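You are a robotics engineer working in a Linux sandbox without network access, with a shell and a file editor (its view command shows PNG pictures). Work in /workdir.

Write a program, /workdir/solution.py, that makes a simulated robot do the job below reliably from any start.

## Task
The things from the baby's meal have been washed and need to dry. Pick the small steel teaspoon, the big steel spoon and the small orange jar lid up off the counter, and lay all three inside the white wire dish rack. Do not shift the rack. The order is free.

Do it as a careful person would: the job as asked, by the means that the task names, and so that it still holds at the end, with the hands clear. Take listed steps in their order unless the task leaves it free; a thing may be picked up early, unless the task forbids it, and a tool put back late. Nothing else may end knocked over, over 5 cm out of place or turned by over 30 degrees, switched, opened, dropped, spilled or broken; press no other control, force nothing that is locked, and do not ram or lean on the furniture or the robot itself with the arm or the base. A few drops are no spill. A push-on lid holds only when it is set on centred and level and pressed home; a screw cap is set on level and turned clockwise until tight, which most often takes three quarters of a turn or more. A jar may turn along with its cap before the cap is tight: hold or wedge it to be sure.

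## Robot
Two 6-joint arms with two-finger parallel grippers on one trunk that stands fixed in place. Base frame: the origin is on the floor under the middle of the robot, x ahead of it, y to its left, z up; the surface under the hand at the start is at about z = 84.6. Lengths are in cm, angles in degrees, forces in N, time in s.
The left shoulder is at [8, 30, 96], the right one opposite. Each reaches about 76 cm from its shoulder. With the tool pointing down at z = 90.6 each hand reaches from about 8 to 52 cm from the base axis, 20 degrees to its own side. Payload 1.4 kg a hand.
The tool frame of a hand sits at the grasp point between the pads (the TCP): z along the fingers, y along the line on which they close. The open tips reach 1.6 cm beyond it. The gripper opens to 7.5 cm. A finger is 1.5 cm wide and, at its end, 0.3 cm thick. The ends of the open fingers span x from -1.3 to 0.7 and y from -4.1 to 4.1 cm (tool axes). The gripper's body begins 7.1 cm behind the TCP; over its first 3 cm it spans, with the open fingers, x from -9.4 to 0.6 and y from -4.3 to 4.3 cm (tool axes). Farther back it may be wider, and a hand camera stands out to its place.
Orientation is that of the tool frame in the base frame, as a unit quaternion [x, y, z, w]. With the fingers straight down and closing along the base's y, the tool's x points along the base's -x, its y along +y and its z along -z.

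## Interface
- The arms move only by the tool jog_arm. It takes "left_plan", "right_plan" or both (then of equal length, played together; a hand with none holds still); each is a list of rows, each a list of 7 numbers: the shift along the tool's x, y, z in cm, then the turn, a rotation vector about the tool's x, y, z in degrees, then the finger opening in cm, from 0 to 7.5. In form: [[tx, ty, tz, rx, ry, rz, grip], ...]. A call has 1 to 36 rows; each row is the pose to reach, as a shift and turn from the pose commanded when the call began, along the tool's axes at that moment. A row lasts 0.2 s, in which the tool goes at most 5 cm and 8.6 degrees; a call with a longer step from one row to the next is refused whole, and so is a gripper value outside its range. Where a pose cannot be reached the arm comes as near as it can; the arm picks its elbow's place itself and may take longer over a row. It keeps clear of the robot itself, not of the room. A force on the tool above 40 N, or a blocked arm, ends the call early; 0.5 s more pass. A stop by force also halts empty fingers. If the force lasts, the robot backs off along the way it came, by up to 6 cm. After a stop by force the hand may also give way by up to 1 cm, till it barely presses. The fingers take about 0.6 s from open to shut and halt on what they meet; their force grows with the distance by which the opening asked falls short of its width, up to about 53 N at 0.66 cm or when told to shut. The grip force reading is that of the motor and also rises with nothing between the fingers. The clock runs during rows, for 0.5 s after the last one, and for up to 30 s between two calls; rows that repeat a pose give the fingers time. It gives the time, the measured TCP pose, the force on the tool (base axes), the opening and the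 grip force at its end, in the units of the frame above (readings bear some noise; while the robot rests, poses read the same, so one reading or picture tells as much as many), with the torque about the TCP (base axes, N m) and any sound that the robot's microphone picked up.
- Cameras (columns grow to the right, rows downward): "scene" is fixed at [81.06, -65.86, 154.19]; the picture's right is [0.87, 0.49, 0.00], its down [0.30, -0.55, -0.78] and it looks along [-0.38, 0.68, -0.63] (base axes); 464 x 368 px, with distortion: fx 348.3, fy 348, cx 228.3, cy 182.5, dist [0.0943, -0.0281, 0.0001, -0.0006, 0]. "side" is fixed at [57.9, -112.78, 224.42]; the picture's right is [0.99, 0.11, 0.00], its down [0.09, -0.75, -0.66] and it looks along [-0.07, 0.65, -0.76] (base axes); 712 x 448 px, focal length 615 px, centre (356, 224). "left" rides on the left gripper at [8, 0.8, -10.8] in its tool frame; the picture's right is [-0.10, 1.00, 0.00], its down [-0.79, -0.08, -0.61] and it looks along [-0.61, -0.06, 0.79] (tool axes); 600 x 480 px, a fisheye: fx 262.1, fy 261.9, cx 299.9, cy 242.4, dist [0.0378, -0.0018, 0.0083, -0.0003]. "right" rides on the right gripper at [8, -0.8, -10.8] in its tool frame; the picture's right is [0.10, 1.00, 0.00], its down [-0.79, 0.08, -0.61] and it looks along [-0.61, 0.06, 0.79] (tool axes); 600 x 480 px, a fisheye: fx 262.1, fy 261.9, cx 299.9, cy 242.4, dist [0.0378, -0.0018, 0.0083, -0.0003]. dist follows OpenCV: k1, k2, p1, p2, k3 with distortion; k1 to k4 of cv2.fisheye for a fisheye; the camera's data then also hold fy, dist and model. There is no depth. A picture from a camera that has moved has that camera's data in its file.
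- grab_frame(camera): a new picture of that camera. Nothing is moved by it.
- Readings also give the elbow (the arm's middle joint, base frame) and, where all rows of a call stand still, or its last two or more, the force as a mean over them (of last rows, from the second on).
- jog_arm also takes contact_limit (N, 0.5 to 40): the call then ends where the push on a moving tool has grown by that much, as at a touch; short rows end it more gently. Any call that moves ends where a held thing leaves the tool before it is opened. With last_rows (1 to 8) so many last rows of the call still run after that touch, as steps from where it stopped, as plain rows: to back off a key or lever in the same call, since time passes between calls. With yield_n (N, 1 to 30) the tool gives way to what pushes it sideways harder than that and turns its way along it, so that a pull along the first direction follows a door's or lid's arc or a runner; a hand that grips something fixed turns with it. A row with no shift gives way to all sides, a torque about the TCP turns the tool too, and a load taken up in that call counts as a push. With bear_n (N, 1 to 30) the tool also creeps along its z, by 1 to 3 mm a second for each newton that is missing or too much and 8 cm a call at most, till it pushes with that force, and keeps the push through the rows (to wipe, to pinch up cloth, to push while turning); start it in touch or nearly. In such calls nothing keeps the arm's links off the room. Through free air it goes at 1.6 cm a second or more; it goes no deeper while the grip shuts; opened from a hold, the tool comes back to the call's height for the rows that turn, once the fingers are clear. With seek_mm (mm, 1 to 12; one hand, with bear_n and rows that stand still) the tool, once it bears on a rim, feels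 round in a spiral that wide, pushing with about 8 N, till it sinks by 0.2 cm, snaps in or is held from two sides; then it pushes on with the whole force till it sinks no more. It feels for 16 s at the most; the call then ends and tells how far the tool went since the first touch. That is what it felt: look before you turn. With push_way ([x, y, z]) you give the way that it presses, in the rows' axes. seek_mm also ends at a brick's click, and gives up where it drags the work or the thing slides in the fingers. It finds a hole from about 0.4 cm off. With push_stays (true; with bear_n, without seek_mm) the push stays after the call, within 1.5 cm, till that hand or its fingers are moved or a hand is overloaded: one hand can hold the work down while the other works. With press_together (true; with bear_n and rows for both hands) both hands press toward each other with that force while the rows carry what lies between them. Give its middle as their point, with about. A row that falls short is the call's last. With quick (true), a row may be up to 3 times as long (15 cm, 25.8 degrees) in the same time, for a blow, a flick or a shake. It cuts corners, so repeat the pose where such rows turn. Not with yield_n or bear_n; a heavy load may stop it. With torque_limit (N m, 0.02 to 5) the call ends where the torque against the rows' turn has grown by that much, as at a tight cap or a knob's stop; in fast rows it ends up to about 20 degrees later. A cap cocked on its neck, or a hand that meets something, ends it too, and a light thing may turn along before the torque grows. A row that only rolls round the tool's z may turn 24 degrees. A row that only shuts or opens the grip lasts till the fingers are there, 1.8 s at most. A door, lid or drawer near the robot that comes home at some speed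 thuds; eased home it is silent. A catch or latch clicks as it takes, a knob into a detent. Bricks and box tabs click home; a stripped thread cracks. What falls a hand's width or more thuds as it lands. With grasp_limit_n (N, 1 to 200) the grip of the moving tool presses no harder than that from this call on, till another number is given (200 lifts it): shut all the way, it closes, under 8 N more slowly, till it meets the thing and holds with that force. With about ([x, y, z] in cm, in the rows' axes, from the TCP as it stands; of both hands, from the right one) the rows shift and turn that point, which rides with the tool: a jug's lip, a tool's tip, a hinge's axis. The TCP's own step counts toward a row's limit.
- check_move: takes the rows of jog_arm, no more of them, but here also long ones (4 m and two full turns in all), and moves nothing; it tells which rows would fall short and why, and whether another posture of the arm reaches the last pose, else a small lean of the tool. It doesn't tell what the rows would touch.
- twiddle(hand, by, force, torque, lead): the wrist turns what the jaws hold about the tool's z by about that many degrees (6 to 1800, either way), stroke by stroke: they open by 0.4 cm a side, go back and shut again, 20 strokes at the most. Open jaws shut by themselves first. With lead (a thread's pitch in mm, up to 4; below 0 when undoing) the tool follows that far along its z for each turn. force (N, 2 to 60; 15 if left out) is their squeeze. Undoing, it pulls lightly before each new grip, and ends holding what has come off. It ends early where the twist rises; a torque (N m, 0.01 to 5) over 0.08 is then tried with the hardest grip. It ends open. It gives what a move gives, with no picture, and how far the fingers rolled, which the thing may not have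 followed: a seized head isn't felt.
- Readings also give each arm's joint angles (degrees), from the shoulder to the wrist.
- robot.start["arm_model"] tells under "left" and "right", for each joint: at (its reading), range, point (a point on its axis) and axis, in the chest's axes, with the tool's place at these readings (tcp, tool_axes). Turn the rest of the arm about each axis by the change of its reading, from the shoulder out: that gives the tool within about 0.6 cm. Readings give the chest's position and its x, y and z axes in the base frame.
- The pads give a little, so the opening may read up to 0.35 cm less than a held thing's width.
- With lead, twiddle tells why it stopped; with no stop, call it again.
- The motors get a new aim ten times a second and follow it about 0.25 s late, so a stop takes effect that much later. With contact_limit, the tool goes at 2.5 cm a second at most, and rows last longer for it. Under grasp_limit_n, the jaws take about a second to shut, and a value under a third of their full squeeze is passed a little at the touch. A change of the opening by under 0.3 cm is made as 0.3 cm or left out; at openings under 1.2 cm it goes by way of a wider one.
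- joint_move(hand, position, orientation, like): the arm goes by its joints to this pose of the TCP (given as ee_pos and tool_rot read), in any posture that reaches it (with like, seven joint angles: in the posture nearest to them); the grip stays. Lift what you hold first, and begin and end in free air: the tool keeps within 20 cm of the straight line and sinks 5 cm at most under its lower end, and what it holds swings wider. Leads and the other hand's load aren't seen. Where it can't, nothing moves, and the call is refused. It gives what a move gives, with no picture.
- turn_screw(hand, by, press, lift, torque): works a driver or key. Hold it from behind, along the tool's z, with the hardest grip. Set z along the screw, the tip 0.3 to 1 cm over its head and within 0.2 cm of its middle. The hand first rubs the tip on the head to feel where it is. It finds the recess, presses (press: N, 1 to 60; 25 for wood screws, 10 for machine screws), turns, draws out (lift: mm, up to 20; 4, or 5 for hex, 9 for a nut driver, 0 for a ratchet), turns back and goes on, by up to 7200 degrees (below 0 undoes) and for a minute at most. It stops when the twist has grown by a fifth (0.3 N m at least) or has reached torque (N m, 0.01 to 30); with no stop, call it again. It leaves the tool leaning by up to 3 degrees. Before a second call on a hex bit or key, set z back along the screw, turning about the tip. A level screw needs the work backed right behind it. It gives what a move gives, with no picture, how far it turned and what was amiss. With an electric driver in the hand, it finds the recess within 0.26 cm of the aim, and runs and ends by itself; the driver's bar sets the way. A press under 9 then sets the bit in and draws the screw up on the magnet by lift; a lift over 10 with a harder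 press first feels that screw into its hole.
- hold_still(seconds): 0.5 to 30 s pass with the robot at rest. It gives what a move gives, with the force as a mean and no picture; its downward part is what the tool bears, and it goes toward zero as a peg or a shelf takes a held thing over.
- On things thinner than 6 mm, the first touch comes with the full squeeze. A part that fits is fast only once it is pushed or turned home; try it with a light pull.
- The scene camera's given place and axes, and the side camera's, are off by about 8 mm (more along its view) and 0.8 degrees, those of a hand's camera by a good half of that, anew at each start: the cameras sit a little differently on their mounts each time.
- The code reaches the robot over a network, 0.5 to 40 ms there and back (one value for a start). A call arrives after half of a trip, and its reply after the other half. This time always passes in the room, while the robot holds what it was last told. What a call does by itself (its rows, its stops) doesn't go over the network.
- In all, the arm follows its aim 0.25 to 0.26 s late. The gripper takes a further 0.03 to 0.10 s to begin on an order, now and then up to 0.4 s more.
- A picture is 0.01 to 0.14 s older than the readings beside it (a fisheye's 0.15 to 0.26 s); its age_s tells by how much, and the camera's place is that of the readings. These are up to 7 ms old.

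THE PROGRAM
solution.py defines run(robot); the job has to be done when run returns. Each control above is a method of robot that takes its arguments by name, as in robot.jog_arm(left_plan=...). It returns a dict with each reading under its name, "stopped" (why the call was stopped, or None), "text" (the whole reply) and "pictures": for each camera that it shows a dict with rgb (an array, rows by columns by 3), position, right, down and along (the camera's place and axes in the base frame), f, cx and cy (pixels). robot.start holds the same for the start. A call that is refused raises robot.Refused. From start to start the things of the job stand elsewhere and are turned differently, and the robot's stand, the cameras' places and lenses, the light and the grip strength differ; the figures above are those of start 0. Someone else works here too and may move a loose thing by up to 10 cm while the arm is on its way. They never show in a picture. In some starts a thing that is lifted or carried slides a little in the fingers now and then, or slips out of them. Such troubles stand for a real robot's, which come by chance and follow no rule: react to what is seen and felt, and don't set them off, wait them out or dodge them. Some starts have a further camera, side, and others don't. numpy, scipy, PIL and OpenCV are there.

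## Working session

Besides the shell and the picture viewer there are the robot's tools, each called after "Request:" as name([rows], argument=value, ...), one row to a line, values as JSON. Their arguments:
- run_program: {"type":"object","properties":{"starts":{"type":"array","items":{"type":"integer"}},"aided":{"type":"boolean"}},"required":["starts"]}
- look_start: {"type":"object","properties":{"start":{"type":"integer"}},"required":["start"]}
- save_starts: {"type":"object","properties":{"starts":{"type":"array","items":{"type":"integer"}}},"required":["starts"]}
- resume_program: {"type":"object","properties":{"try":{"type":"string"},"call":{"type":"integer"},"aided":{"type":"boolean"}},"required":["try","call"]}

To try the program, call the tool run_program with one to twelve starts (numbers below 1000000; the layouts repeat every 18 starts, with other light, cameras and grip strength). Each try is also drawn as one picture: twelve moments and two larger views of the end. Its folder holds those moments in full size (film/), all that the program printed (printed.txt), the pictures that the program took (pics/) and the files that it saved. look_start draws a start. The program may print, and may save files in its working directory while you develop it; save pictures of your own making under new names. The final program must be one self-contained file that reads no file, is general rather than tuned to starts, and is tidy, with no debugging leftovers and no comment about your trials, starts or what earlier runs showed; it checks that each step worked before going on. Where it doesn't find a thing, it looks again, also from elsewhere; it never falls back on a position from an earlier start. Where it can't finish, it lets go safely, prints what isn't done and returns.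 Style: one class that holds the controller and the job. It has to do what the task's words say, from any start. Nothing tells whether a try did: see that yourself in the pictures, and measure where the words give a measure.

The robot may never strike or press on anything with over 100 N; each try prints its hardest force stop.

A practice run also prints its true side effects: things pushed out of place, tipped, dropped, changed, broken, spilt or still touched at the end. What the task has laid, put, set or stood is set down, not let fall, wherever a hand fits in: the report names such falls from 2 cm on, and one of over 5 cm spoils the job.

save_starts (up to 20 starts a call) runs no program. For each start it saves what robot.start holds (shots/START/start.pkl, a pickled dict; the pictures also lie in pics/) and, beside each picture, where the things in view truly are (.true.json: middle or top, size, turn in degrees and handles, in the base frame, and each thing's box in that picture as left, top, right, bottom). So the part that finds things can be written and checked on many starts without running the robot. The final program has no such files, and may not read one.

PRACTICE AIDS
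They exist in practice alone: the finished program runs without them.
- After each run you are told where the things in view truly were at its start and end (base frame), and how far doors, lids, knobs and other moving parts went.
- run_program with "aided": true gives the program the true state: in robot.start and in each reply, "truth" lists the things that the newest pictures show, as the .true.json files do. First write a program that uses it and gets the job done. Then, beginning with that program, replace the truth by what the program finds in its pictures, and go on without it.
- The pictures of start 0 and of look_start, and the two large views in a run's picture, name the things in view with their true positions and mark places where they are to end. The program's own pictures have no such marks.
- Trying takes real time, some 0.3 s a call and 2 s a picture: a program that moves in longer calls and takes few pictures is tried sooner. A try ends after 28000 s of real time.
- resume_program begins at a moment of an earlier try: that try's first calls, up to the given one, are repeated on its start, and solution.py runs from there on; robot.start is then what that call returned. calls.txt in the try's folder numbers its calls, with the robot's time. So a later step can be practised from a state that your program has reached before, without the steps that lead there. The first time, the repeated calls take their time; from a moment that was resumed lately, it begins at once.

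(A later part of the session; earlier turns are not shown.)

```bash
cd /workdir && cat src/10_geom.py src/20_rack.py src/30_things.py
```

```text
"""Lays the teaspoon, the big spoon and the orange jar lid in the wire dish rack.

The rack's wires are the common reference: every picture is registered on them, which gives
the counter's plane and the true pose of a hand. Unless said otherwise, places are in the rack's
frame (x along it, y across it, z up from the counter), lengths in cm and angles in degrees.
"""
from contextlib import suppress
from types import SimpleNamespace

import cv2
import numpy as np
from numpy.linalg import inv, norm
from scipy.spatial import cKDTree
from scipy.spatial.transform import Rotation

# ---------------------------------------------------------------- geometry


def unit(v):
    return v / (norm(v, axis=-1, keepdims=True) + 1e-12)


def pose(rotation=np.eye(3), place=(0, 0, 0)):
    """A 4 x 4 transform, or a stack of them."""
    rotation, place = np.asarray(rotation, float), np.asarray(place, float)
    out = np.zeros(np.broadcast_shapes(rotation.shape[:-2], place.shape[:-1]) + (4, 4))
    out[..., :3, :3], out[..., :3, 3], out[..., 3, 3] = rotation, place, 1
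    return out


def turn(axis, angle):
    """Rotation matrices about the axis 0, 1 or 2."""
    angle = np.radians(angle)
    i, j = (axis + 1) % 3, (axis + 2) % 3
    out = np.zeros(np.shape(angle) + (3, 3))
    out[..., axis, axis] = 1
    out[..., i, i] = out[..., j, j] = np.cos(angle)
    out[..., j, i], out[..., i, j] = np.sin(angle), -np.sin(angle)
    return out


def from_six(six):
    """The transform for a shift and a rotation vector."""
    six = np.asarray(six, float)
    return pose(Rotation.from_rotvec(six[..., 3:], degrees=True).as_matrix(), six[..., :3])


def to_six(transform):
    vector = Rotation.from_matrix(transform[..., :3, :3]).as_rotvec(degrees=True)
    return np.concatenate([transform[..., :3, 3], vector], -1)


def flat(spot, height=0.0):
    """The transform of something that lies level at x, y and heading."""
    spot = np.asarray(spot, float)
    return pose(turn(2, spot[..., 2]), np.stack([spot[..., 0], spot[..., 1], 0 * spot[..., 0] + height], -1))


def spot_of(place):
    return np.r_[place[:2, 3], np.degrees(np.arctan2(place[1, 0], place[0, 0]))]


def moved(transform, points):
    """Rows of points under a transform, or under each of a stack."""
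    return np.asarray(points) @ np.swapaxes(transform[..., :3, :3], -1, -2) + transform[..., None, :3, 3]


def grid(*axes):
    return np.stack(np.meshgrid(*axes, indexing="ij"), -1).reshape(-1, len(axes)).astype(float)


def climb(score, seeds, spread, rng, rounds=8, children=24, shrink=0.7):
    """Random local search from each seed at once; gives the peaks and their scores, best first."""
    best = np.array(seeds, float)
    for k in range(rounds):
        trial = best[:, None] + rng.normal(size=(len(best), children, best.shape[1])) * spread * shrink ** k
        trial[:, 0] = best
        value = score(trial.reshape(-1, best.shape[1])).reshape(len(best), children)
        best = trial[np.arange(len(best)), value.argmax(1)]
    order = np.argsort(-value.max(1))
    return best[order], value.max(1)[order]


# ---------------------------------------------------------------- cameras


def read_view(picture):
    """A picture with its lens; eye is the camera's pose in the base frame as the robot tells it."""
    axes = np.c_[picture["right"], picture["down"], picture["along"]]
    rgb = np.asarray(picture["rgb"], np.float32) / 255
    return SimpleNamespace(
        rgb=rgb, eye=pose(Rotation.from_matrix(axes).as_matrix(), picture["position"]),
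        focal=np.array([picture["f"], picture.get("fy", picture["f"])]),
        centre=np.array([picture["cx"], picture["cy"]]),
        dist=np.array(picture.get("dist", np.zeros(5)), float),
        fisheye=picture.get("model") == "fisheye", free=np.ones(rgb.shape[:2], np.float32))


def pixels(view, points):
    """Where points, given in the camera's frame, show in the picture."""
    x, y, z, k = points[..., 0], points[..., 1], points[..., 2], view.dist
    if view.fisheye:
        r = np.hypot(x, y) + 1e-9
        angle = np.minimum(np.arctan2(r, z), 1.7)
        a2 = angle * angle
        gain = angle * (1 + a2 * (k[0] + a2 * (k[1] + a2 * (k[2] + a2 * k[3])))) / r
        u, v = x * gain, y * gain
    else:
        x, y = x / np.maximum(z, 1e-3), y / np.maximum(z, 1e-3)
        r2 = np.minimum(x * x + y * y, 1.0)
        gain = 1 + r2 * (k[0] + r2 * (k[1] + r2 * k[4]))
        u = x * gain + 2 * k[2] * x * y + k[3] * (r2 + 2 * x * x)
        v = y * gain + 2 * k[3] * x * y + k[2] * (r2 + 2 * y * y)
    return np.stack([u, v], -1) * view.focal + view.centre


def rays(view, uv):
    """The directions of pixels in the camera's frame."""
    flat_uv = ((np.asarray(uv, float) - view.centre) / view.focal).reshape(-1, 1, 2)
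    undistort = cv2.fisheye.undistortPoints if view.fisheye else cv2.undistortPoints
    return unit(np.c_[undistort(flat_uv, np.eye(3), view.dist)[:, 0], np.ones(len(flat_uv))])


def project(view, points):
    return pixels(view, (points - view.eye[:3, 3]) @ view.eye[:3, :3])


def sample(image, uv):
    """The image's values at any array of pixel places; zero outside."""
    count = uv[..., 0].size
    places = np.zeros((-(-count // 1024) * 1024, 2), np.float32)
    places[:count] = np.clip(uv.reshape(-1, 2), -9, 9999)
    out = cv2.remap(image, places.reshape(-1, 1024, 2), None, cv2.INTER_LINEAR)
    return out.reshape((-1,) + image.shape[2:])[:count].reshape(uv.shape[:-1] + image.shape[2:])


def blur(image, sigma):
    return cv2.GaussianBlur(image, (0, 0), sigma)


def disc(size):
    return cv2.getStructuringElement(cv2.MORPH_ELLIPSE, (size, size))


# ---------------------------------------------------------------- the rack

# half length, half width, height and wire radius of the three loops
LOOPS = ((18.65, 14.15, 12.15, 0.35), (18.47, 13.97, 7.28, 0.2), (18.11, 13.62, 2.15, 0.28))
CORNER = 1.9
CROSS_WIRES = np.r_[15.5, 12.5, np.arange(8.5, -16, -3)]
LONG_WIRES = (-7.95, -0.28, 8.98)
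HOOP_SPAN, HOOP_TOP = (-0.5, 9.45), 9.4
RACK_FLOOR = 2.3


def rack_model():
    """Points along the rack's wires, with the wire's direction and radius at each."""
    parts = []

    def wire(a, b, count, radius):
        a, b = np.array(a, float), np.array(b, float)
        points = a + np.outer((np.arange(count) + 0.5) / count, b - a)
        parts.append(np.c_[points, np.tile([*unit(b - a), radius], (count, 1))])

    for x, y, z, radius in LOOPS:
        for s in (1, -1):
            wire((CORNER - x, s * y, z), (x - CORNER, s * y, z), 28, radius)
            wire((s * x, CORNER - y, z), (s * x, y - CORNER, z), 24, radius)
            for t in (1, -1):
                arc = [(s * (x - CORNER + CORNER * np.cos(a)), t * (y - CORNER + CORNER * np.sin(a)), z)
                       for a in np.linspace(0, np.pi / 2, 5)]
                for a, b in zip(arc, arc[1:]):
                    wire(a, b, 1, radius)
    for x in CROSS_WIRES:
        wire((x, -12, 2.13), (x, 12, 2.13), 16, 0.18)
        for s in (1, -1):
            wire((x, s * 13.5, 3), (x, s * 14.1, 11.5), 6, 0.18)
    near, far = HOOP_SPAN
    for x in CROSS_WIRES[2:] + 0.4:
        wire((x, near + 1.5, HOOP_TOP), (x, far - 1.5, HOOP_TOP), 6, 0.16)
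        wire((x, near, 2.5), (x, near + 0.4, 6.5), 3, 0.16)
        wire((x, far, 2.5), (x, far - 0.4, 6.5), 3, 0.16)
    for y in LONG_WIRES:
        wire((-17, y, 1.85), (17, y, 1.85), 26, 0.2)
    rows = np.vstack(parts)
    return SimpleNamespace(points=rows[:, :3], along=rows[:, 3:6], radius=rows[:, 6])


WIRES = rack_model()


def whiteness(view):
    white = np.sqrt(view.rgb.min(2))
    return white / np.percentile(white, 99)


def wire_likeness(view):
    """A map that is high on thin white lines and about zero on average."""
    lines = cv2.morphologyEx(blur(whiteness(view), 0.6), cv2.MORPH_TOPHAT, disc(17 if view.fisheye else 7))
    lines = np.clip(lines, 0.03, 0.22) * view.free
    return (blur(lines, 1.8 if view.fisheye else 1.0) - blur(lines, 7)) * view.free


def wire_offsets(view, white, eye, reach):
    """For each model point: whether it is in view, whether a wire shows near it, and where."""
    local = moved(inv(eye), WIRES.points)
    uv = pixels(view, local)
    tangent = unit(pixels(view, local + 0.1 * WIRES.along @ eye[:3, :3]) - uv)
    normal = np.c_[-tangent[:, 1], tangent[:, 0]]
    half = WIRES.radius * view.focal[0] / norm(local, axis=1)
    steps = np.linspace(-reach, reach, int(reach * 8) + 1)

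    def profile(side):
        return sample(white, uv[:, None] + (steps + side[:, None])[..., None] * normal[:, None])

    middle = (profile(0 * half) + profile(0.6 * half) + profile(-0.6 * half)) / 3
    left, right = profile(half + 1.5), profile(-half - 1.5)
    ridge = middle - (left + right) / 2
    rows, peak = np.arange(len(uv)), (ridge * np.exp(-0.5 * (steps / reach) ** 2)).argmax(1)
    for _ in range(3):
        peak = np.clip(peak, 1, len(steps) - 2)
        peak += np.argmax([ridge[rows, peak + k] for k in (-1, 0, 1)], 0) - 1
    shown = sample(view.free, uv) > 0.99
    found = shown & (peak > 0) & (peak < len(steps) - 1)
    found &= ((middle - np.maximum(left, right))[rows, peak] > 0.04)
    found &= np.abs(left - right)[rows, peak] < 0.7 * ridge[rows, peak]
    return shown, found, uv + steps[peak, None] * normal, normal


def snap_to_wires(view, white, eye):
    """Refines a camera's pose on the wires; gives it with the share and count of points that fit."""
    for reach in np.array([3, 2.5, 2, 1.5, 1.5]) * (1.6 if view.fisheye else 1):
        shown, found, uv, normal = wire_offsets(view, white, eye, reach)
        if found.sum() < 30:
            return SimpleNamespace(eye=eye, share=0.0, count=0, information=np.zeros((6, 6)))
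        nudged = eye @ from_six(np.r_[np.zeros((1, 6)), 1e-3 * np.eye(6)])
        miss = ((pixels(view, moved(inv(nudged), WIRES.points[found])) - uv[found]) * normal[found]).sum(-1)
        miss, slope, step = miss[0], (miss[1:] - miss[0]).T / 1e-3, np.zeros(6)
        for _ in range(5):
            weight = 1 / (1 + ((miss + slope @ step) / (reach / 4)) ** 2)
            information = slope.T @ (slope * weight[:, None])
            step = -np.linalg.solve(information + 0.3 * np.eye(6), slope.T @ (weight * miss))
        eye = eye @ from_six(step)
    count = int((np.abs(miss + slope @ step) < (0.9 if view.fisheye else 0.6)).sum())
    return SimpleNamespace(eye=eye, share=count / shown.sum(), count=count, information=information)


def register(view, covariance, rng):
    """The camera's true pose near view.eye, found on the rack's wires; None if they do not show."""
    shown = sample(view.free, project(view, WIRES.points)) > 0.5
    if shown.sum() < 120:
        return None
    points = WIRES.points[shown][::max(1, shown.sum() // 220)]
    likeness, white = wire_likeness(view), whiteness(view)

    def score(six):
        local = moved(inv(view.eye @ from_six(six)), points).astype(np.float32)
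        return sample(likeness, pixels(view, local)).sum(1)

    for count, width in ((1500, 1.0), (8000, 1.5), (20000, 1.5)):
        trial = rng.multivariate_normal(np.zeros(6), covariance, count) * width
        peaks, _ = climb(score, trial[np.argsort(-score(trial))[:count // 130]], np.repeat([0.35, 0.7], 3), rng,
                         rounds=10, children=40, shrink=0.85)
        fit = max((snap_to_wires(view, white, view.eye @ from_six(six)) for six in peaks[:6]), key=lambda f: f.count)
        fit = snap_to_wires(view, white, fit.eye)
        as_expected = norm(to_six(inv(view.eye) @ fit.eye) / np.repeat([0.9, 1.8], 3)) < 1
        if fit.share > (0.27 if as_expected else 0.45) and fit.count > 70:
            return fit
    return None


def find_rack(view, counter):
    """Searches a fixed camera's picture for the rack; gives the fit of the camera's pose to it, or None."""
    cell, half = 0.5, 50
    xs, ys = np.arange(5, 110, cell), np.arange(-70, 80, cell)
    likeness, white = wire_likeness(view), whiteness(view)
    layers = []
    for z in (2.1, LOOPS[1][2], HOOP_TOP, LOOPS[0][2]):
        plan = sample(likeness, project(view, grid(xs, ys, [counter + z]))).reshape(len(xs), len(ys))
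        layers.append((blur(plan, 0.7), WIRES.points[np.abs(WIRES.points[:, 2] - z) < 0.3]))
    guesses = []
    for heading in range(0, 360, 2):
        total = 0
        for plan, points in layers:
            stencil = np.zeros((2 * half + 1, 2 * half + 1), np.float32)
            cells = np.rint(points @ turn(2, heading).T / cell).astype(int) + half
            stencil[cells[:, 0], cells[:, 1]] = 1
            total = total + cv2.matchTemplate(plan, stencil, cv2.TM_CCORR)
        i, j = np.unravel_index(total.argmax(), total.shape)
        guesses.append((total[i, j], xs[i + half], ys[j + half], heading))
    fits = [snap_to_wires(view, white, inv(flat([x, y, heading + flip], counter)) @ view.eye)
            for _, x, y, heading in sorted(guesses, reverse=True)[:6] for flip in (0, 180)]
    fit = snap_to_wires(view, white, max(fits, key=lambda f: f.count).eye)
    return fit if fit.share > 0.27 and fit.count > 200 else None


# ---------------------------------------------------------------- the things

SPOON_SCALE = {"teaspoon": 1.0, "spoon": 1.35}
LID_RADIUS, LID_HEIGHT = 2.35, 1.2
# the teaspoon's handle from its end to the neck: place, half width, height; the bowl lies toward +x
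HANDLE = np.array([(-6.85, 0.1, 0.21), (-6.65, 0.36, 0.2), (-6.15, 0.48, 0.17), (-5, 0.46, 0.1), (-3, 0.41, 0.4),
                   (0, 0.25, 0.96), (2.2, 0.24, 1.23)])


def handle_at(x):
    return np.interp(x, HANDLE[:, 0], HANDLE[:, 1]), np.interp(x, HANDLE[:, 0], HANDLE[:, 2])


def shape_of(name):
    """A thing's outline (points, their directions and parts; the lid's as seen from -x) and balls that fill it."""
    if name == "lid":
        angle = np.r_[np.linspace(4, 86, 9), np.linspace(108, 176, 8), np.full(4, 97)]
        height = np.tile(np.r_[np.full(17, 0.5), np.linspace(0.2, 0.8, 4)], 2)
        ring = turn(2, np.r_[angle, -angle])[:, :, 0]
        balls = np.c_[np.r_[turn(2, np.arange(0, 360, 36))[:, :, 0] * 1.95, [[0, 0, 0]]] + [0, 0, 0.6], np.full(11, 0.6)]
        return SimpleNamespace(points=np.c_[ring[:, :2] * LID_RADIUS, height * LID_HEIGHT], along=ring @ turn(2, 90).T,
                               parts=np.array([ring[:, 1] > 0, ring[:, 1] < 0], float), balls=balls,
                               to_rim=np.outer(height == 0.5, (0, 0, 0.47 * LID_HEIGHT)))
    x = np.r_[-6.83, -6.65, np.linspace(-6.25, 2.0, 18)]
    cos, sin, _ = turn(2, np.linspace(155, 6, 14))[:, :, 0].T
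    handle = np.c_[x, np.transpose(handle_at(x))]
    bowl = np.c_[4.67 + 2.15 * cos, 1.42 * sin * (1 - 0.05 * cos), 0.97 - 0.05 * cos]
    side = np.r_[handle, bowl]
    along = unit(np.r_[np.gradient(handle, axis=0), np.gradient(bowl, axis=0)])
    in_bowl = np.tile(side[:, 0] > 2.3, 2)
    x = np.linspace(-6.7, 2.2, 9)
    balls = np.r_[np.c_[x, 0 * x, np.maximum(handle_at(x)[1], 0.3), 0 * x + 0.3],
                  [(3.3, 0, 0.65, 0.6), (4.6, 0.85, 0.65, 0.6), (4.6, -0.85, 0.65, 0.6), (4.6, 0, 0.6, 0.6), (6.4, 0, 0.65, 0.6)]]
    scale = SPOON_SCALE[name]
    return SimpleNamespace(points=np.r_[side, side * [1, -1, 1]] * scale, along=np.r_[along, along * [1, -1, 1]],
                           parts=np.array([in_bowl, ~in_bowl], float), balls=balls * scale)


SHAPES = {name: shape_of(name) for name in ("spoon", "teaspoon", "lid")}


def orangeness(rgb):
    red, green, blue = np.moveaxis(rgb + 0.015, -1, 0)
    return np.clip(np.log(red / np.sqrt(green * blue)), 0, 1.1)


def edge_field(name, rgb):
    """Edge directions as doubled-angle vectors, of length one on a clear edge of such a thing."""
    image = blur(rgb, 0.8)
    image = orangeness(image + 0.4)[..., None] if name == "lid" else np.log(image + 0.25 * np.median(image) + 0.01)
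    dy, dx = np.gradient(image, axis=(0, 1))
    xx, yy, xy = (dx * dx).mean(2), (dy * dy).mean(2), (dx * dy).mean(2)
    power = xx + yy
    crest = np.sqrt(power / (cv2.dilate(power, disc(3)) + 1e-9))
    weight = crest / (power + (0.018 if name == "lid" else 0.045) ** 2)
    return np.dstack([(xx - yy) * weight, 2 * xy * weight]).astype(np.float32)


def doubled(direction):
    """The doubled-angle vector of the normal to a line with this direction."""
    x, y = np.moveaxis(unit(direction), -1, 0)
    return np.stack([y * y - x * x, -2 * x * y], -1)


def prepare(view):
    """Adds to a view, whose pose is known, what the search for things needs."""
    view.clear = view.free.copy()
    ends = [np.rint(project(view, WIRES.points + s * WIRES.along) * 8).astype(int).tolist() for s in (-0.8, 0.8)]
    widths = 2.2 * WIRES.radius * view.focal[0] / np.maximum(norm(WIRES.points - view.eye[:3, 3], axis=1), 2)
    ahead = (WIRES.points - view.eye[:3, 3]) @ view.eye[:3, 2] > 0.5
    for k in np.flatnonzero(ahead):
        cv2.line(view.clear, ends[0][k], ends[1][k], 0, int(widths[k] + (3 if view.fisheye else 1.5)), shift=3)
    view.edges = {name: edge_field(name, view.rgb) for name in ("lid", "spoon")}
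    view.edges["teaspoon"] = view.edges["spoon"]
    return view


def without(view, name, place):
    """A copy of the view in which a known thing is blanked out."""
    clear = view.clear.copy()
    balls = SHAPES[name].balls
    middles = moved(place, balls[:, :3])
    radii = (balls[:, 3] + 0.6) * view.focal[0] / np.maximum(norm(middles - view.eye[:3, 3], axis=1), 2)
    for uv, radius in zip(project(view, middles).astype(int).tolist(), radii):
        cv2.circle(clear, uv, int(radius + 1), 0, -1)
    return SimpleNamespace(**{**vars(view), "clear": clear})


def outline(name, poses, eye):
    """The points of a thing's outline as seen from a place, and their directions, for a stack of poses."""
    shape, middles = SHAPES[name], poses[:, :3, 3]
    if name == "lid":
        poses = pose(turn(2, np.degrees(np.arctan2(middles[:, 1] - eye[1], middles[:, 0] - eye[0]))), middles)
    points = moved(poses, shape.points)
    if name == "lid":
        far_side = ((points - middles[:, None]) * (points - eye))[..., :2].sum(-1)
        points = points + np.sign(far_side)[..., None] * shape.to_rim
    return points, shape.along @ np.swapaxes(poses[:, :3, :3], 1, 2)


def outline_score(name, views, soft=0.0):
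    """A function that tells, from 0 to 1, how well the views show the thing at each of some poses."""
    shape = SHAPES[name]
    maps = [np.dstack([view.edges[name] * view.clear[..., None], view.clear]) for view in views]
    if soft:
        maps = [blur(m, soft * (1 if view.fisheye else 0.4)) for m, view in zip(maps, views)]

    def score(poses):
        agreed = seen = orange = 0
        for view, field in zip(views, maps):
            points, along = outline(name, poses, view.eye[:3, 3])
            if name == "lid":
                top = project(view, moved(poses, shape.balls[:, :3] * [0.85, 0.85, 1.5]))
                orange = orange + ((orangeness(sample(view.rgb, top)) > 0.55) * sample(view.clear, top)).mean(1)
            uv = project(view, points)
            found = sample(field, uv) * (1 if view.fisheye else 0.5)
            agreed = agreed + (found[..., :2] * doubled(project(view, points + 0.1 * along) - uv)).sum(-1)
            seen = seen + found[..., 2]
        parts = agreed @ shape.parts.T / np.maximum(seen @ shape.parts.T, 0.5 * shape.parts.sum(1))
        return (parts.mean(1) + parts.min(1)) / 2 * (np.minimum(0.3 + 3 * orange, 1) if name == "lid" else 1)

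    return score


def standing_out(name, views, place):
    """From 0 to 1: how far a spoon's bowl and handle both differ from a plain ground round them."""
    shape = SHAPES[name]
    outward = shape.along @ turn(2, 90).T * np.sign(shape.points[:, 1:2]) * [1, 1, 0]
    probes = moved(place, np.stack([shape.points * [0.98, 0.5, 1], shape.points + 0.5 * outward, shape.points + 1.1 * outward]))
    odd, seen = np.zeros((2, 2, 3))
    for view in views:
        uv = project(view, probes)
        colour = np.log(sample(view.rgb, uv) + 0.02)
        weight = (sample(view.clear, uv) > 0.9) * (1 if view.fisheye else 0.5)
        for k, part in enumerate(shape.parts):
            ground = colour[1:][weight[1:] * part > 0]
            if len(ground) > 8:
                gap = colour - np.median(ground, 0)
                odd[k] += (np.clip(np.maximum(gap, -0.6 * gap).max(-1) / 0.2 - 0.7, 0, 1) * weight) @ part
                seen[k] += weight @ part
    share = odd / np.maximum(seen, 10)
    contrast = np.maximum(share[:, 0] - share[:, 1:].mean(1), 0)
    return (contrast.mean() + contrast.min()) / 2


def lying(name, rows, height):
    """The poses of a thing from rows of x, y, heading and the roll of a spoon about its neck."""
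    neck = pose(place=(0, 0, handle_at(0)[1] * SPOON_SCALE.get(name, 0)))
    return flat(rows, height) @ neck @ pose(turn(0, np.clip(rows[..., 3], -22, 22))) @ inv(neck)


def fit_outline(name, views, seeds, height, rng, doubt=lambda spots: 0, least_contrast=0.0):
    """The best spot of a lying thing near any of the seeds, and its merit from 0 to 1."""
    scale = np.array([1, 1, 0, 0] if name == "lid" else [1, 1, 7, 40])
    rough, fine = outline_score(name, views, 2.0), outline_score(name, views)
    spots, _ = climb(lambda s: rough(flat(s, height)) - doubt(s), seeds, 0.5 * scale[:3], rng, rounds=5, children=40, shrink=0.75)
    rows, merits = climb(lambda r: fine(lying(name, r, height)) - doubt(r[:, :3]), np.c_[spots, 0 * spots[:, 0]][:12],
                         0.2 * scale, rng, rounds=9, children=30, shrink=0.8)
    if name != "lid":
        contrast = [standing_out(name, views, place) for place in lying(name, rows, height)]
        merits = np.sqrt(np.maximum(merits, 0) * np.maximum(contrast, least_contrast))
    return rows[merits.argmax(), :3], merits.max()


def proposals(name, view, low, high, height=0.0, count=10):
    """Likely places of a thing within a rectangle, by matching its outline on the view's plan."""
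    cell, half, shape = 0.25, 42, SHAPES[name]
    xs, ys = (np.arange(a - half * cell, b + half * cell, cell / 2) for a, b in zip(low, high))
    uv = project(view, grid(xs, ys, [height + 0.7])).reshape(len(xs), len(ys), 2)
    field = edge_field(name, sample(view.rgb, uv)) * sample(view.clear, uv)[..., None]
    field = np.ascontiguousarray(blur(field, 2.5 if name == "lid" else 1.3)[::2, ::2])
    best = heading_at = 0
    for heading in [0] if name == "lid" else range(0, 360, 4):
        stencil = np.zeros((2 * half + 1, 2 * half + 1, 2), np.float32)
        cells = np.rint(shape.points @ turn(2, heading).T / cell).astype(int) + half
        stencil[cells[:, 0], cells[:, 1]] = (doubled((shape.along @ turn(2, heading).T)[:, 1::-1])
                                             * (1 + (name != "lid") * shape.parts[0][:, None]))
        match = cv2.matchTemplate(field, stencil, cv2.TM_CCORR)
        heading_at, best = np.where(match > best, heading, heading_at), np.maximum(best, match)
    spots = []
    for _ in range(count):
        i, j = np.unravel_index(best.argmax(), best.shape)
        spots.append((xs[2 * (i + half)], ys[2 * (j + half)], heading_at[i, j]))
        cv2.circle(best, (int(j), int(i)), 14, -1, -1)
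    return spots


def search(name, views, middle, reach, rng):
    """The likeliest pose of a thing within a square, on the counter or in the rack, and its merit."""
    inner = np.array(LOOPS[2][:2]) - 2
    low, high = middle - reach, middle + reach
    found = []
    for height, low, high in (0, low, high), (RACK_FLOOR, np.maximum(low, -inner), np.minimum(high, inner)):
        if (high - low).min() > 1:
            seeds = [spot for view in views for spot in proposals(name, view, low, high, height)]
            spot, merit = fit_outline(name, views, seeds, height, rng)
            misplaced = (outside_rack(spot * [1, 1, 0]) < -1) != (height > 0)
            found.append((flat(spot, height), merit - 0.08 * misplaced))
    return max(found, key=lambda item: item[1])


def track(name, views, place, spread, rng, least_contrast=0.0):
    """The pose of a thing near where it is thought to be, and its merit."""
    before = spot_of(place)
    seeds = before + rng.normal(size=(16, 3)) * spread * np.linspace(0, 1, 16)[:, None]
    spot, merit = fit_outline(name, views, seeds, place[2, 3], rng,
                              lambda spots: 0.015 * (((spots - before) / spread) ** 2).sum(1), least_contrast)
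    return flat(spot, place[2, 3]), merit


def ranged(view, place, rng):
    """The lid's pose, shifted along the line of sight until it shows at its true size."""
    sight, score = unit((place - view.eye)[:3, 3]), outline_score("lid", [view])

    def shifts(rows):
        return rows[:, :3] + rows[:, 3:] * sight

    rows, _ = climb(lambda r: score(pose(place=shifts(r)) @ place) - shifts(r) ** 2 @ [0.03, 0.03, 0.4],
                    grid([0], [0], [0], np.linspace(-1.2, 1.2, 7)), np.array([0.05, 0.05, 0.05, 0.3]), rng, shrink=0.8)
    return pose(place=shifts(rows)[0]) @ place


def apart(name, one, other):
    """How far any part of a thing lies from where it would at another pose."""
    return norm(moved(one - other, SHAPES[name].balls[:, :3] * (name != "lid")), axis=1).max()
```

```bash
cd /workdir && cat src/40_arm.py src/45_hand.py src/50_room.py src/55_counter.py src/60_plan.py
```

```text
# ---------------------------------------------------------------- the arms

UPPER_ARM, FOREARM, ELBOW_CROOK, SHOULDER_OUT, WRIST_LINK = 26.4, 25.23, 13.77, 2.0, 7.39
TCP_FROM_WRIST = np.array([4.4, 0, 16.63])
JOINT_LOW = np.array([-120, -60, 26, -84, -80, -113])
JOINT_HIGH = np.array([120, 100, 150, 84, 80, 113])


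def wrist_frame(root, q):
    """The frame at the wrist's centre, ahead of the last two joints, for joint angles q."""
    upper, fore = np.radians(q[..., 1]), np.radians(q[..., 1] + q[..., 2] - ELBOW_CROOK)
    pitch = q[..., 1] + q[..., 2] + q[..., 3]
    link = np.radians(pitch)
    out = SHOULDER_OUT + UPPER_ARM * np.sin(upper) + FOREARM * np.sin(fore) + WRIST_LINK * np.sin(link)
    up = UPPER_ARM * np.cos(upper) + FOREARM * np.cos(fore) + WRIST_LINK * np.cos(link)
    swing = np.radians(q[..., 0])
    place = np.stack([out * np.cos(swing), out * np.sin(swing), up], -1)
    return root @ pose(turn(2, q[..., 0]) @ turn(1, pitch), place)


def forward(root, q):
    """The tool's pose for the angles of swing, shoulder, elbow, wrist pitch, wrist yaw and roll."""
    rotation = turn(0, -q[..., 4]) @ turn(2, q[..., 5])
    return wrist_frame(root, q) @ pose(rotation, rotation @ TCP_FROM_WRIST)


def inverse(root, tool):
    """The joint angles for tool poses; a pose beyond reach gives a straight elbow."""
    tool = inv(root) @ tool
    axes = tool[..., :3, :3]
    wrist = tool[..., :3, 3] - axes @ TCP_FROM_WRIST
    swing = np.degrees(np.arctan2(wrist[..., 1], wrist[..., 0]))
    axes = turn(2, -swing) @ axes
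    pitch = np.pi - np.arctan2(axes[..., 0, 2], -axes[..., 2, 2])
    yaw = np.arcsin(np.clip(axes[..., 1, 2], -1, 1))
    axes = turn(1, -np.degrees(pitch)) @ axes
    roll = np.arctan2(-axes[..., 0, 1], axes[..., 0, 0])
    out = np.hypot(wrist[..., 0], wrist[..., 1]) - SHOULDER_OUT - WRIST_LINK * np.sin(pitch)
    up = wrist[..., 2] - WRIST_LINK * np.cos(pitch)
    cosine = (out ** 2 + up ** 2 - UPPER_ARM ** 2 - FOREARM ** 2) / (2 * UPPER_ARM * FOREARM)
    bend = np.arccos(np.clip(cosine, -1, 1))
    shoulder = np.arctan2(out, up) - np.arctan2(FOREARM * np.sin(bend), UPPER_ARM + FOREARM * np.cos(bend))
    elbow = bend + np.radians(ELBOW_CROOK)
    return np.stack([swing, *np.degrees([shoulder, elbow, pitch - shoulder - elbow, yaw, roll])], -1)


def within_range(q):
    """How far joint angles stay inside their limits."""
    return np.minimum(q - JOINT_LOW, JOINT_HIGH - q).min(-1)


# ---------------------------------------------------------------- the hand

FINGER_EDGE = np.array([(0.7, 0, 1.7), (0.7, 0.3, 1.7), (-0.6, 0, 1.7), (-2.4, 0, -0.3), (-4.8, 0, -4), (0.7, 0.9, -0.6),
                        (0.6, 2.6, -4.6), (0.6, 2.6, -6.5), (-9, 2.6, -6.5), (-9, 0, -6.5)])


def open_pixels(view, mount, opening):
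    """The part of a hand camera's picture that shows the room, not the hand or the lens's rim."""
    rows, columns = np.indices(view.free.shape)
    free = (np.hypot(columns - view.centre[0], rows - view.centre[1]) < 1.12 * view.focal[0]).astype(np.uint8)
    solids = [(FINGER_EDGE + [0, opening / 2, 0]) * [1, s, 1] for s in (1, -1)]
    solids += [grid([-9, 0.7], np.linspace(-4.8, 4.8, 5), [-8.5, -6]), grid([-7, -1.5], [-3, 3], [-16, -8])]
    for solid in solids:
        outline = cv2.convexHull(pixels(view, moved(inv(mount), solid)).astype(np.int32))
        cv2.fillConvexPoly(free, outline, 0)
    return cv2.erode(free, disc(7)).astype(np.float32)


def mount_shift(views, mount, opening):
    """How far a hand camera sits from its told place, by the dark fingertips before a light wall."""
    tips, view = np.array([[0.55, s * (opening / 2 + 0.1), 1.6] for s in (-1, 1)]), views[0]
    grey = np.max([blur(np.sqrt(each.rgb.mean(2)), 0.7) for each in views], 0)
    seen = []
    for u, v in np.rint(pixels(view, moved(inv(mount), tips))).astype(int):
        patch = cv2.resize(grey[v - 50:v + 90, u - 55:u + 55], None, fx=4, fy=4, interpolation=cv2.INTER_CUBIC)
        dark, light = np.percentile(patch[-80:], 25), np.median(patch[120:240])
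        _, labels, stats, _ = cv2.connectedComponentsWithStats((patch < 0.42 * dark + 0.58 * light).astype(np.uint8))
        if light < 1.2 * dark or len(stats) < 2:
            return None
        rows, columns = np.nonzero(labels == 1 + stats[1:, cv2.CC_STAT_AREA].argmax())
        if rows.min() < 8 or np.ptp(columns[rows < rows.min() + 40]) > 72:
            return None
        seen.append([u - 55.4 + columns[rows < rows.min() + 5].mean() / 4, v - 50.5 + rows.min() / 4])
    sight = rays(view, seen) @ mount[:3, :3].T
    across = np.eye(3) - sight[:, :, None] * sight[:, None]
    place = np.linalg.solve(across.sum(0), np.einsum("nij,nj->i", across, tips))
    miss = norm(np.einsum("nij,nj->ni", across, tips - place), axis=1).max()
    shift = place - mount[:3, 3]
    return shift if miss < 0.15 and norm(shift) < 4.5 else None


# ---------------------------------------------------------------- clearance

# balls (x, y, z, radius) that fill the shut left finger, the rest of the hand, and the wrist
FINGER = np.array([(0.4, 0.15, 1.3, 0.3), (-0.4, 0.15, 1.3, 0.3), (0.3, 0.35, 0, 0.4), (-1.5, 0.35, 0, 0.45),
                   (0, 0.7, -1.6, 0.7), (-2.5, 0.7, -1.6, 0.75), (-0.4, 1.2, -3.8, 1.1), (-3.5, 1.2, -3.8, 1.1),
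                   *grid([-0.4, -3, -5.5, -8], [1.3], [-6], [1.1])])
PALM = np.r_[grid([-0.4, -3, -5.7, -8.4], [-3.6, 3.6], [-8.2], [1.1]), grid([-0.4, -8.4], [-1.2, 1.2], [-8.2], [1.1]),
             grid([-4.4], [0], [-11, -14, -17, -20], [3]), np.linspace((1.6, 0, -8.7, 0.7), (6.3, 0, -10.5, 0.7), 4),
             grid([8.4], [-0.8, 0.8], [-11.4], [1.7])]
WRIST = np.array([(-6, 0, 0, 3.8), (0, 0, -WRIST_LINK, 4)])
TIP_BALLS = 8
CRUISE_HEIGHT = 15.0


def hand_balls(opening):
    """The hand's balls in the tool frame, those of the fingertips first."""
    finger = FINGER + [0, opening / 2, 0, 0]
    return np.r_[np.stack([finger, finger * [1, -1, 1, 1]], 1).reshape(-1, 4), PALM]


def moved_balls(transform, balls):
    middles = moved(transform, balls[:, :3])
    return np.concatenate([middles, np.broadcast_to(balls[:, 3:], middles.shape[:-1] + (1,))], -1)


def skin(balls):
    """Points on the surface of balls."""
    return (balls[:, None, :3] + balls[:, None, 3:] * np.r_[np.eye(3), -np.eye(3)]).reshape(-1, 3)


def lowest(balls):
    return (balls[..., 2] - balls[..., 3]).min(-1)


def outside_rack(points):
    """The level distance of points from the rack's flaring wall, below zero within it."""
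    x, y, top, _ = LOOPS[0]
    dx, dy = np.abs(points[..., 0]) - x + CORNER, np.abs(points[..., 1]) - y + CORNER
    flare = 0.053 * np.clip(top - points[..., 2], 0, 10)
    return np.hypot(np.maximum(dx, 0), np.maximum(dy, 0)) + np.minimum(np.maximum(dx, dy), 0) - CORNER + flare


def side_gap(balls, others):
    """The least gap from balls to the rack's wall and hoops and to the points of other things."""
    z = balls[..., 2]
    wall = np.hypot(outside_rack(balls), z - np.clip(z, LOOPS[2][2], LOOPS[0][2])) - 0.35
    low, high = (CROSS_WIRES[-1] + 0.4, HOOP_SPAN[0], 2), (CROSS_WIRES[2] + 0.4, HOOP_SPAN[1], HOOP_TOP)
    hoops = norm(balls[..., :3] - np.clip(balls[..., :3], low, high), axis=-1) - 0.2
    rest = np.minimum(others.query(balls[..., :3], distance_upper_bound=7)[0], 7)
    return (np.minimum(np.minimum(wall, hoops), rest) - balls[..., 3]).min(-1)


def tool_at(arm, q):
    """The tool's true pose when the joints read q."""
    return forward(arm.root, q + arm.offset)


def joints_for(arm, tool):
    return inverse(arm.root, tool) - arm.offset


def arm_balls(arm, q, opening):
    return np.concatenate([moved_balls(tool_at(arm, q), hand_balls(opening)),
                           moved_balls(wrist_frame(arm.root, q + arm.offset), WRIST)], -2)


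def arm_gap(balls, others):
    """The least gap of the hand and wrist; the fingertips alone may touch the counter or the rack's floor."""
    body = balls[..., TIP_BALLS:, :]
    within, bottom = outside_rack(body) < 0, body[..., 2] - body[..., 3]
    over_rim = np.where(within == within[..., :1], np.inf, body[..., 2] - LOOPS[0][2]).min(-1)
    return np.minimum(side_gap(balls, others) + np.minimum(over_rim, 0), 1.5 * (bottom - RACK_FLOOR * within).min(-1))


def risk(gap):
    """The cost of passing at a gap: one at a touch, next to nothing from 2 cm on."""
    return np.exp(-np.maximum(gap, 0) / 0.6) + np.maximum(-gap, 0) / 0.3


# ---------------------------------------------------------------- paths

SHOULDER_UP = np.array([0, -1, 0, 0, 0, 0])
RAISES = np.arange(0, 36.0)


def sweep(arm, q, others):
    """The least gap and the lowest point of the arm with its load, for any array of postures."""
    balls = arm_balls(arm, q, arm.width)
    gap, bottom = arm_gap(balls, others), lowest(balls)
    if arm.load:
        load = moved_balls(tool_at(arm, q) @ arm.held, SHAPES[arm.load].balls)
        floor = np.hypot(np.maximum(outside_rack(load), 0), load[..., 2] - 2) - 0.35 - load[..., 3]
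        gap, bottom = np.min([gap, side_gap(load, others), floor.min(-1)], 0), np.minimum(bottom, lowest(load))
    return gap, bottom


def raise_needed(arm, q, others):
    """How far the shoulder has to rise from each posture to clear all, and the risk on the way."""
    gap, bottom = sweep(arm, q[:, None] + RAISES[:, None] * SHOULDER_UP, others)
    clear = (bottom > CRUISE_HEIGHT) & (gap > 2)
    clear[:, -1] = True
    angle = RAISES[clear.argmax(1)]
    return angle, (risk(gap) * (RAISES <= angle[:, None])).sum(1)


def way_up(arm, q, others):
    """Postures from q up to free air: a straight draw-back where that helps, then a rise by the shoulder."""
    length, heading, rise = np.r_[np.zeros((1, 3)), grid([1.5, 3.5, 6, 9], range(0, 360, 20), [0.4, 2])].T
    shifts = np.c_[length * np.cos(np.radians(heading)), length * np.sin(np.radians(heading)), rise]
    wanted = pose(place=shifts[:, None] * np.linspace(0, 1, 7)[:, None]) @ tool_at(arm, q)
    drawn = np.clip(joints_for(arm, wanted), np.minimum(q, JOINT_LOW), np.maximum(q, JOINT_HIGH))
    astray = norm((tool_at(arm, drawn) - wanted)[..., :3, 3], axis=-1).max(1)
    angle, rising = raise_needed(arm, drawn[:, -1], others)
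    best = (rising + (risk(sweep(arm, drawn, others)[0]).mean(1) + 0.08) * (length + rise / 2) + 5 * astray).argmin()
    return np.r_[drawn[best], [drawn[best, -1] + angle[best] * SHOULDER_UP]]


def way_across(arm, start, goal, others):
    """Postures from one place in free air to another."""
    between = np.linspace(start, goal, 8)[1:-1]
    return np.r_[between + raise_needed(arm, between, others)[0][:, None] * SHOULDER_UP, [goal]]


def vantage(arm, points, others, rng, eyes_before=()):
    """The cost and the posture for a view from free air that shows some points from above, and the rack too."""
    numbers = rng.uniform((-22, -22, 17, 0, -30, -20), (22, 22, 20, 360, 35, 20), (4000, 6))
    tools = pose(hand_rotation(*numbers[:, 3:].T), numbers[:, :3] + points.mean(0) * [1, 1, 0])
    q = np.clip(joints_for(arm, tools), JOINT_LOW + 8, JOINT_HIGH - 4)
    eyes = tool_at(arm, q) @ arm.mount

    def shown(spots):
        return sample(arm.lens.free, pixels(arm.lens, moved(inv(eyes), spots))).mean(1)

    cost = (4 * (1 - shown(points)) + 4 * np.maximum(0.65 - shown(WIRES.points[::9]), 0)
            + norm((eyes[:, None, :3, 3] - points) * [1, 1, 0.5], axis=2).mean(1) / 15)
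    for eye in eyes_before:
        cost += np.maximum(1.5 - norm((eyes - eye)[:, :3, 3], axis=1) / 7, 0)
    gap, bottom = sweep(arm, q, others)
    cost += np.maximum(4 - gap, 0) + 2 * np.maximum(CRUISE_HEIGHT + 0.5 - bottom, 0)
    return cost.min(), q[cost.argmin()]


# ---------------------------------------------------------------- the counter

PLAN_CELLS = np.arange(-70.0, 71)


def bare_pixels(view, beside):
    """The part of a hand camera's picture that shows plain counter like that at the points beside."""
    uv = project(view, beside)
    uv = uv[sample(view.clear, uv) > 0.99]
    if len(uv) < 10:
        return np.zeros_like(view.clear)
    colour = np.log(blur(cv2.medianBlur(view.rgb, 5), 1.2) + 0.02)
    colour -= np.median(sample(colour, uv), 0)
    shade = colour.mean(2)
    tint = norm(blur(colour - shade[..., None], 1.5), axis=2)
    plain = (tint < 0.13) & (np.abs(shade + 0.2) < 0.8) & (np.hypot(*np.gradient(shade)) < 0.035) & (view.clear > 0.5)
    _, labels = cv2.connectedComponents(cv2.morphologyEx(plain.astype(np.uint8), cv2.MORPH_OPEN, disc(5)))
    met = labels[uv[:, 1].astype(int), uv[:, 0].astype(int)]
    return cv2.dilate(np.isin(labels, met[met > 0]).astype(np.float32), disc(5))


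def map_counter(views, places):
    """A map of the free counter, with points on whatever else stands on it; places holds the known things."""
    cells = grid(PLAN_CELLS, PLAN_CELLS, [0]).reshape(len(PLAN_CELLS), -1, 3).swapaxes(0, 1)
    known = cKDTree(np.vstack([moved(place, SHAPES[name].balls[:, :3]) for name, place in places.items()]))
    from_known = known.query(cells)[0]
    masks = [bare_pixels(view, cells[(np.abs(from_known - 3.5) < 1) & (outside_rack(cells) > 2)]) for view in views]

    def shown(images, points):
        return np.any([sample(image, project(view, points)) > 0.5 for image, view in zip(images, views)], 0)

    bare = shown(masks, cells)
    top = np.zeros(bare.shape, np.uint8)
    if bare.any():
        cv2.fillConvexPoly(top, cv2.convexHull(cv2.findNonZero(bare.astype(np.uint8))), 1)
    covered = (top > 0) & ~bare & (from_known > 3) & (outside_rack(cells) > 2)
    covered = cv2.morphologyEx(covered.astype(np.uint8), cv2.MORPH_OPEN, np.ones((3, 3))) > 0
    room = cv2.distanceTransform(top * (~covered & (outside_rack(cells) > 0)), cv2.DIST_L2, 5)
    columns = cells[covered][:, None] + np.arange(0.5, 18, 1.5)[:, None] * [0, 0, 1]
    solid = np.cumprod(shown([view.clear for view in views], columns) & ~shown(masks, columns), 1) > 0
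    return SimpleNamespace(frame=np.eye(4), points=cells[room > 4], room=room, clutter=columns[solid])


def counter_goal(counter, name):
    def cost(spots):
        middles = moved(inv(counter.frame) @ flat(spots), SHAPES[name].balls[:, :3])
        return 3 * risk(sample(counter.room, middles[..., :2] - PLAN_CELLS[0]).min(1) / 2 - 1)

    return SimpleNamespace(points=moved(counter.frame, counter.points)[:, :2], cost=cost)


# ---------------------------------------------------------------- plans
# A plan is a row of numbers: the spot where the thing lies (x, y, heading) and its height, the hold
# on it (place along it, yaw, tilt and side lean of the hand) and the berth it goes to (x, y, heading,
# pitch, roll and the lift it needs there to lie on another thing).

SPOT, HEIGHT, HOLD, BERTH = slice(0, 3), 3, slice(4, 8), slice(8, 14)
FINGERS_DOWN = np.diag([-1.0, 1, -1])
PAD_MIDDLE = np.array([0, 0, 0.9])
REACH = 68.0
PICK_OPENING = {"spoon": 3.0, "teaspoon": 2.6, "lid": 6.9}
RELEASE_OPENING = {"spoon": 1.5, "teaspoon": 1.3, "lid": 6.2}
LID_SEATS = ((CROSS_WIRES[1:] + CROSS_WIRES[:-1]) / 2)[-np.diff(CROSS_WIRES) < 3.5]


def hand_rotation(yaw, tilt, lean=0.0):
    return turn(2, yaw) @ turn(0, lean) @ turn(1, -tilt) @ FINGERS_DOWN


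def grasp_pose(name, hold):
    """The tool's pose in the frame of a lying thing, with the open fingertips just on the ground."""
    along, yaw, tilt, lean = np.moveaxis(hold, -1, 0)
    tool = pose(hand_rotation(yaw, tilt, lean), along[..., None] * [1, 0, 0]) @ pose(place=-PAD_MIDDLE)
    tool[..., 2, 3] -= lowest(moved_balls(tool, hand_balls(PICK_OPENING[name])[:TIP_BALLS]))
    return tool


def berth_pose(name, berth, grasp):
    """The pose of a held thing at a berth, so low that it or a fingertip meets the ground there."""
    x, y, heading, pitch, roll, lift = np.moveaxis(berth, -1, 0)
    place = pose(turn(2, heading) @ turn(1, pitch) @ turn(0, roll), np.stack([x, y, 0 * x], -1))
    tips = moved_balls(place @ grasp, hand_balls(RELEASE_OPENING[name])[:TIP_BALLS])
    bottom = np.minimum(lowest(moved_balls(place, SHAPES[name].balls)), lowest(tips))
    place[..., 2, 3] = ground_at(place) - bottom + np.maximum(lift, 0)
    return place


def ground_at(place):
    return RACK_FLOOR * (outside_rack(place[..., :3, 3]) < 0)


def posture_cost(arm, tool, opening, others):
    """The risk of a collision or of a joint's limit, for a stack of tool poses."""
    q = joints_for(arm, tool)
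    margin = within_range(q)
    stretched = 0.15 * np.exp((JOINT_LOW[2] - q[:, 2]) / 12)
    cost = risk(margin / 3) + stretched + norm((tool_at(arm, q) - tool)[:, :3, 3], axis=1) + 15
    cost[margin > -3] += 1.6 * risk(arm_gap(arm_balls(arm, q[margin > -3], opening), others)) - 15
    return cost


def pick_cost(arm, name, plans, others):
    along, _, tilt, lean = plans[:, HOLD].T
    along, lean = along / SPOON_SCALE.get(name, 1), lean / (12 if name == "lid" else 30)
    awkward = 0.03 * (along - 0.5) ** 2 + 3 * np.maximum(np.abs(along) - 1.2, 0) + lean ** 2 + (tilt / 200) ** 2
    tool = flat(plans[:, SPOT], plans[:, HEIGHT]) @ grasp_pose(name, plans[:, HOLD])
    return awkward + posture_cost(arm, tool, PICK_OPENING[name], others)


def berth_cost(arm, name, berths, grasp, others):
    place = berth_pose(name, berths, grasp)
    fall = place[:, 2, 3] - ground_at(place)
    slant = norm(berths[:, 3:5], axis=1) / (25 if name == "lid" else 60)
    return (posture_cost(arm, place @ grasp, RELEASE_OPENING[name], others) + (fall / 2.5) ** 2 + slant ** 2
            + risk(side_gap(moved_balls(place, SHAPES[name].balls), others)))


def unsteady_in_rack(name, spots):
    """A cost for lying where the floor's wires would not bear the thing well."""
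    x, y, heading = spots.T
    cost = 3 * np.maximum(outside_rack(moved(flat(spots), SHAPES[name].balls[:, :3])).max(1) + 1.2, 0)
    if name == "lid":
        off_seat, off_wire = np.abs(x[:, None] - LID_SEATS).min(1), np.abs(y[:, None] - LONG_WIRES).min(1)
        return cost + 2 * off_seat + 0.3 * np.tanh((off_wire / 2.2) ** 2)
    return cost + 3 * np.sin(np.radians(heading)) ** 4


def rack_goal(name):
    """A goal holds points where a thing may be laid and a cost for lying at any spot."""
    return SimpleNamespace(points=grid(np.arange(-15, 15.5, 0.5), range(-12, 13)), cost=lambda spots: unsteady_in_rack(name, spots))


def carry_cost(arm, name, goal, plans, others):
    berths = plans[:, BERTH]
    return (pick_cost(arm, name, plans, others) + goal.cost(berths[:, :3])
            + berth_cost(arm, name, berths, grasp_pose(name, plans[:, HOLD]), others))


def random_berths(goal, count, rng):
    """Level berths, from the better part of a goal."""
    spots = np.c_[rng.choice(goal.points, 3 * count), rng.uniform(0, 360, 3 * count)]
    return np.c_[spots[np.argsort(goal.cost(spots))[:count]], np.zeros((count, 3))]


def draft_plans(arm, name, spots, height, goal, others, rng):
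    """Random plans that begin with a likely pick, and for each the index of its spot."""
    source = rng.integers(len(spots), size=4000)
    spots, holds = spots[source], rng.uniform([-0.5, 0, -40, -10], [1.2, 0, 53, 10], (len(source), 4))
    if name == "lid":
        spots[:, 2], holds[:, 0] = rng.uniform(0, 360, len(source)), 0
    else:
        holds[:, 1] = rng.choice([0, 180], len(source))
    picks = np.c_[spots, np.full(len(spots), height), holds]
    costs = pick_cost(arm, name, picks, others)
    kinds = holds[:, 1] + holds[:, 2] // 10
    kept = np.concatenate([np.argsort(costs + 999 * (kinds != kind))[:8] for kind in np.unique(kinds)])
    kept = rng.choice(kept[costs[kept] < costs.min() + 2], 7000)
    return np.c_[picks[kept], random_berths(goal, len(kept), rng)], source[kept]


def search_step(name):
    """How a search varies each number of a plan; the round lid may be taken from any side."""
    return np.r_[(0, 0, 6, 0, 0, 0, 4, 2) if name == "lid" else (0, 0, 0, 0, 0.3, 0, 5, 3), 1, 1, 6, 2, 4, 0.2]


def cheapest(cost, seeds, step, rng, count=12):
    """The row of least cost that a search from the best seeds finds, and its cost."""
    rows = seeds[np.argsort(cost(seeds))[:count]]
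    rows, _ = climb(lambda r: -cost(r), rows, step, rng, rounds=10, children=30, shrink=0.9)
    rows, values = climb(lambda r: -cost(r), rows[:3], step / 2, rng, rounds=24, children=50, shrink=0.91)
    return rows[0], -values[0]


def adjusted(cost, row, step, rng):
    """A row changed a little where that lowers its cost by much."""
    def total(rows):
        return cost(rows) + 0.04 * (((rows - row) / (step + 1e-9)) ** 2).sum(1)

    return cheapest(total, np.tile(row, (3, 1)), step / 2, rng)[0]


def plan_direct(arm, name, place, goal, others, rng):
    """The best plan for one arm, and its cost."""
    drafts, _ = draft_plans(arm, name, spot_of(place)[None], place[2, 3], goal, others, rng)
    return cheapest(lambda plans: carry_cost(arm, name, goal, plans, others), drafts, search_step(name), rng)


def plan_relay(first, second, name, place, counter, others, rng):
    """The best two plans by which one arm lays a thing on the counter and one takes it on to the rack."""
    rack, shared = rack_goal(name), 2 if name == "lid" else 3

    def legs(rows):
        one, two = np.split(rows.copy(), 2, axis=1)
        two[:, :shared] = one[:, BERTH][:, :shared]
        return one, two

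    def cost(rows):
        one, two = legs(rows)
        return carry_cost(first, name, counter, one, others) + carry_cost(second, name, rack, two, others)

    near = norm(counter.points - second.root[:2, 3], axis=1) < REACH
    if not near.any():
        return None, None, np.inf
    in_reach = SimpleNamespace(points=counter.points[near], cost=counter.cost)
    one, _ = draft_plans(first, name, spot_of(place)[None], place[2, 3], in_reach, others, rng)
    one = one[np.argsort(carry_cost(first, name, counter, one, others))[:400]]
    two, source = draft_plans(second, name, one[:, BERTH][:, :3], 0, rack, others, rng)
    row, value = cheapest(cost, np.c_[one[source], two], np.tile(search_step(name), 2) * 0.7, rng)
    one, two = legs(row[None])
    return one[0], two[0], value
```

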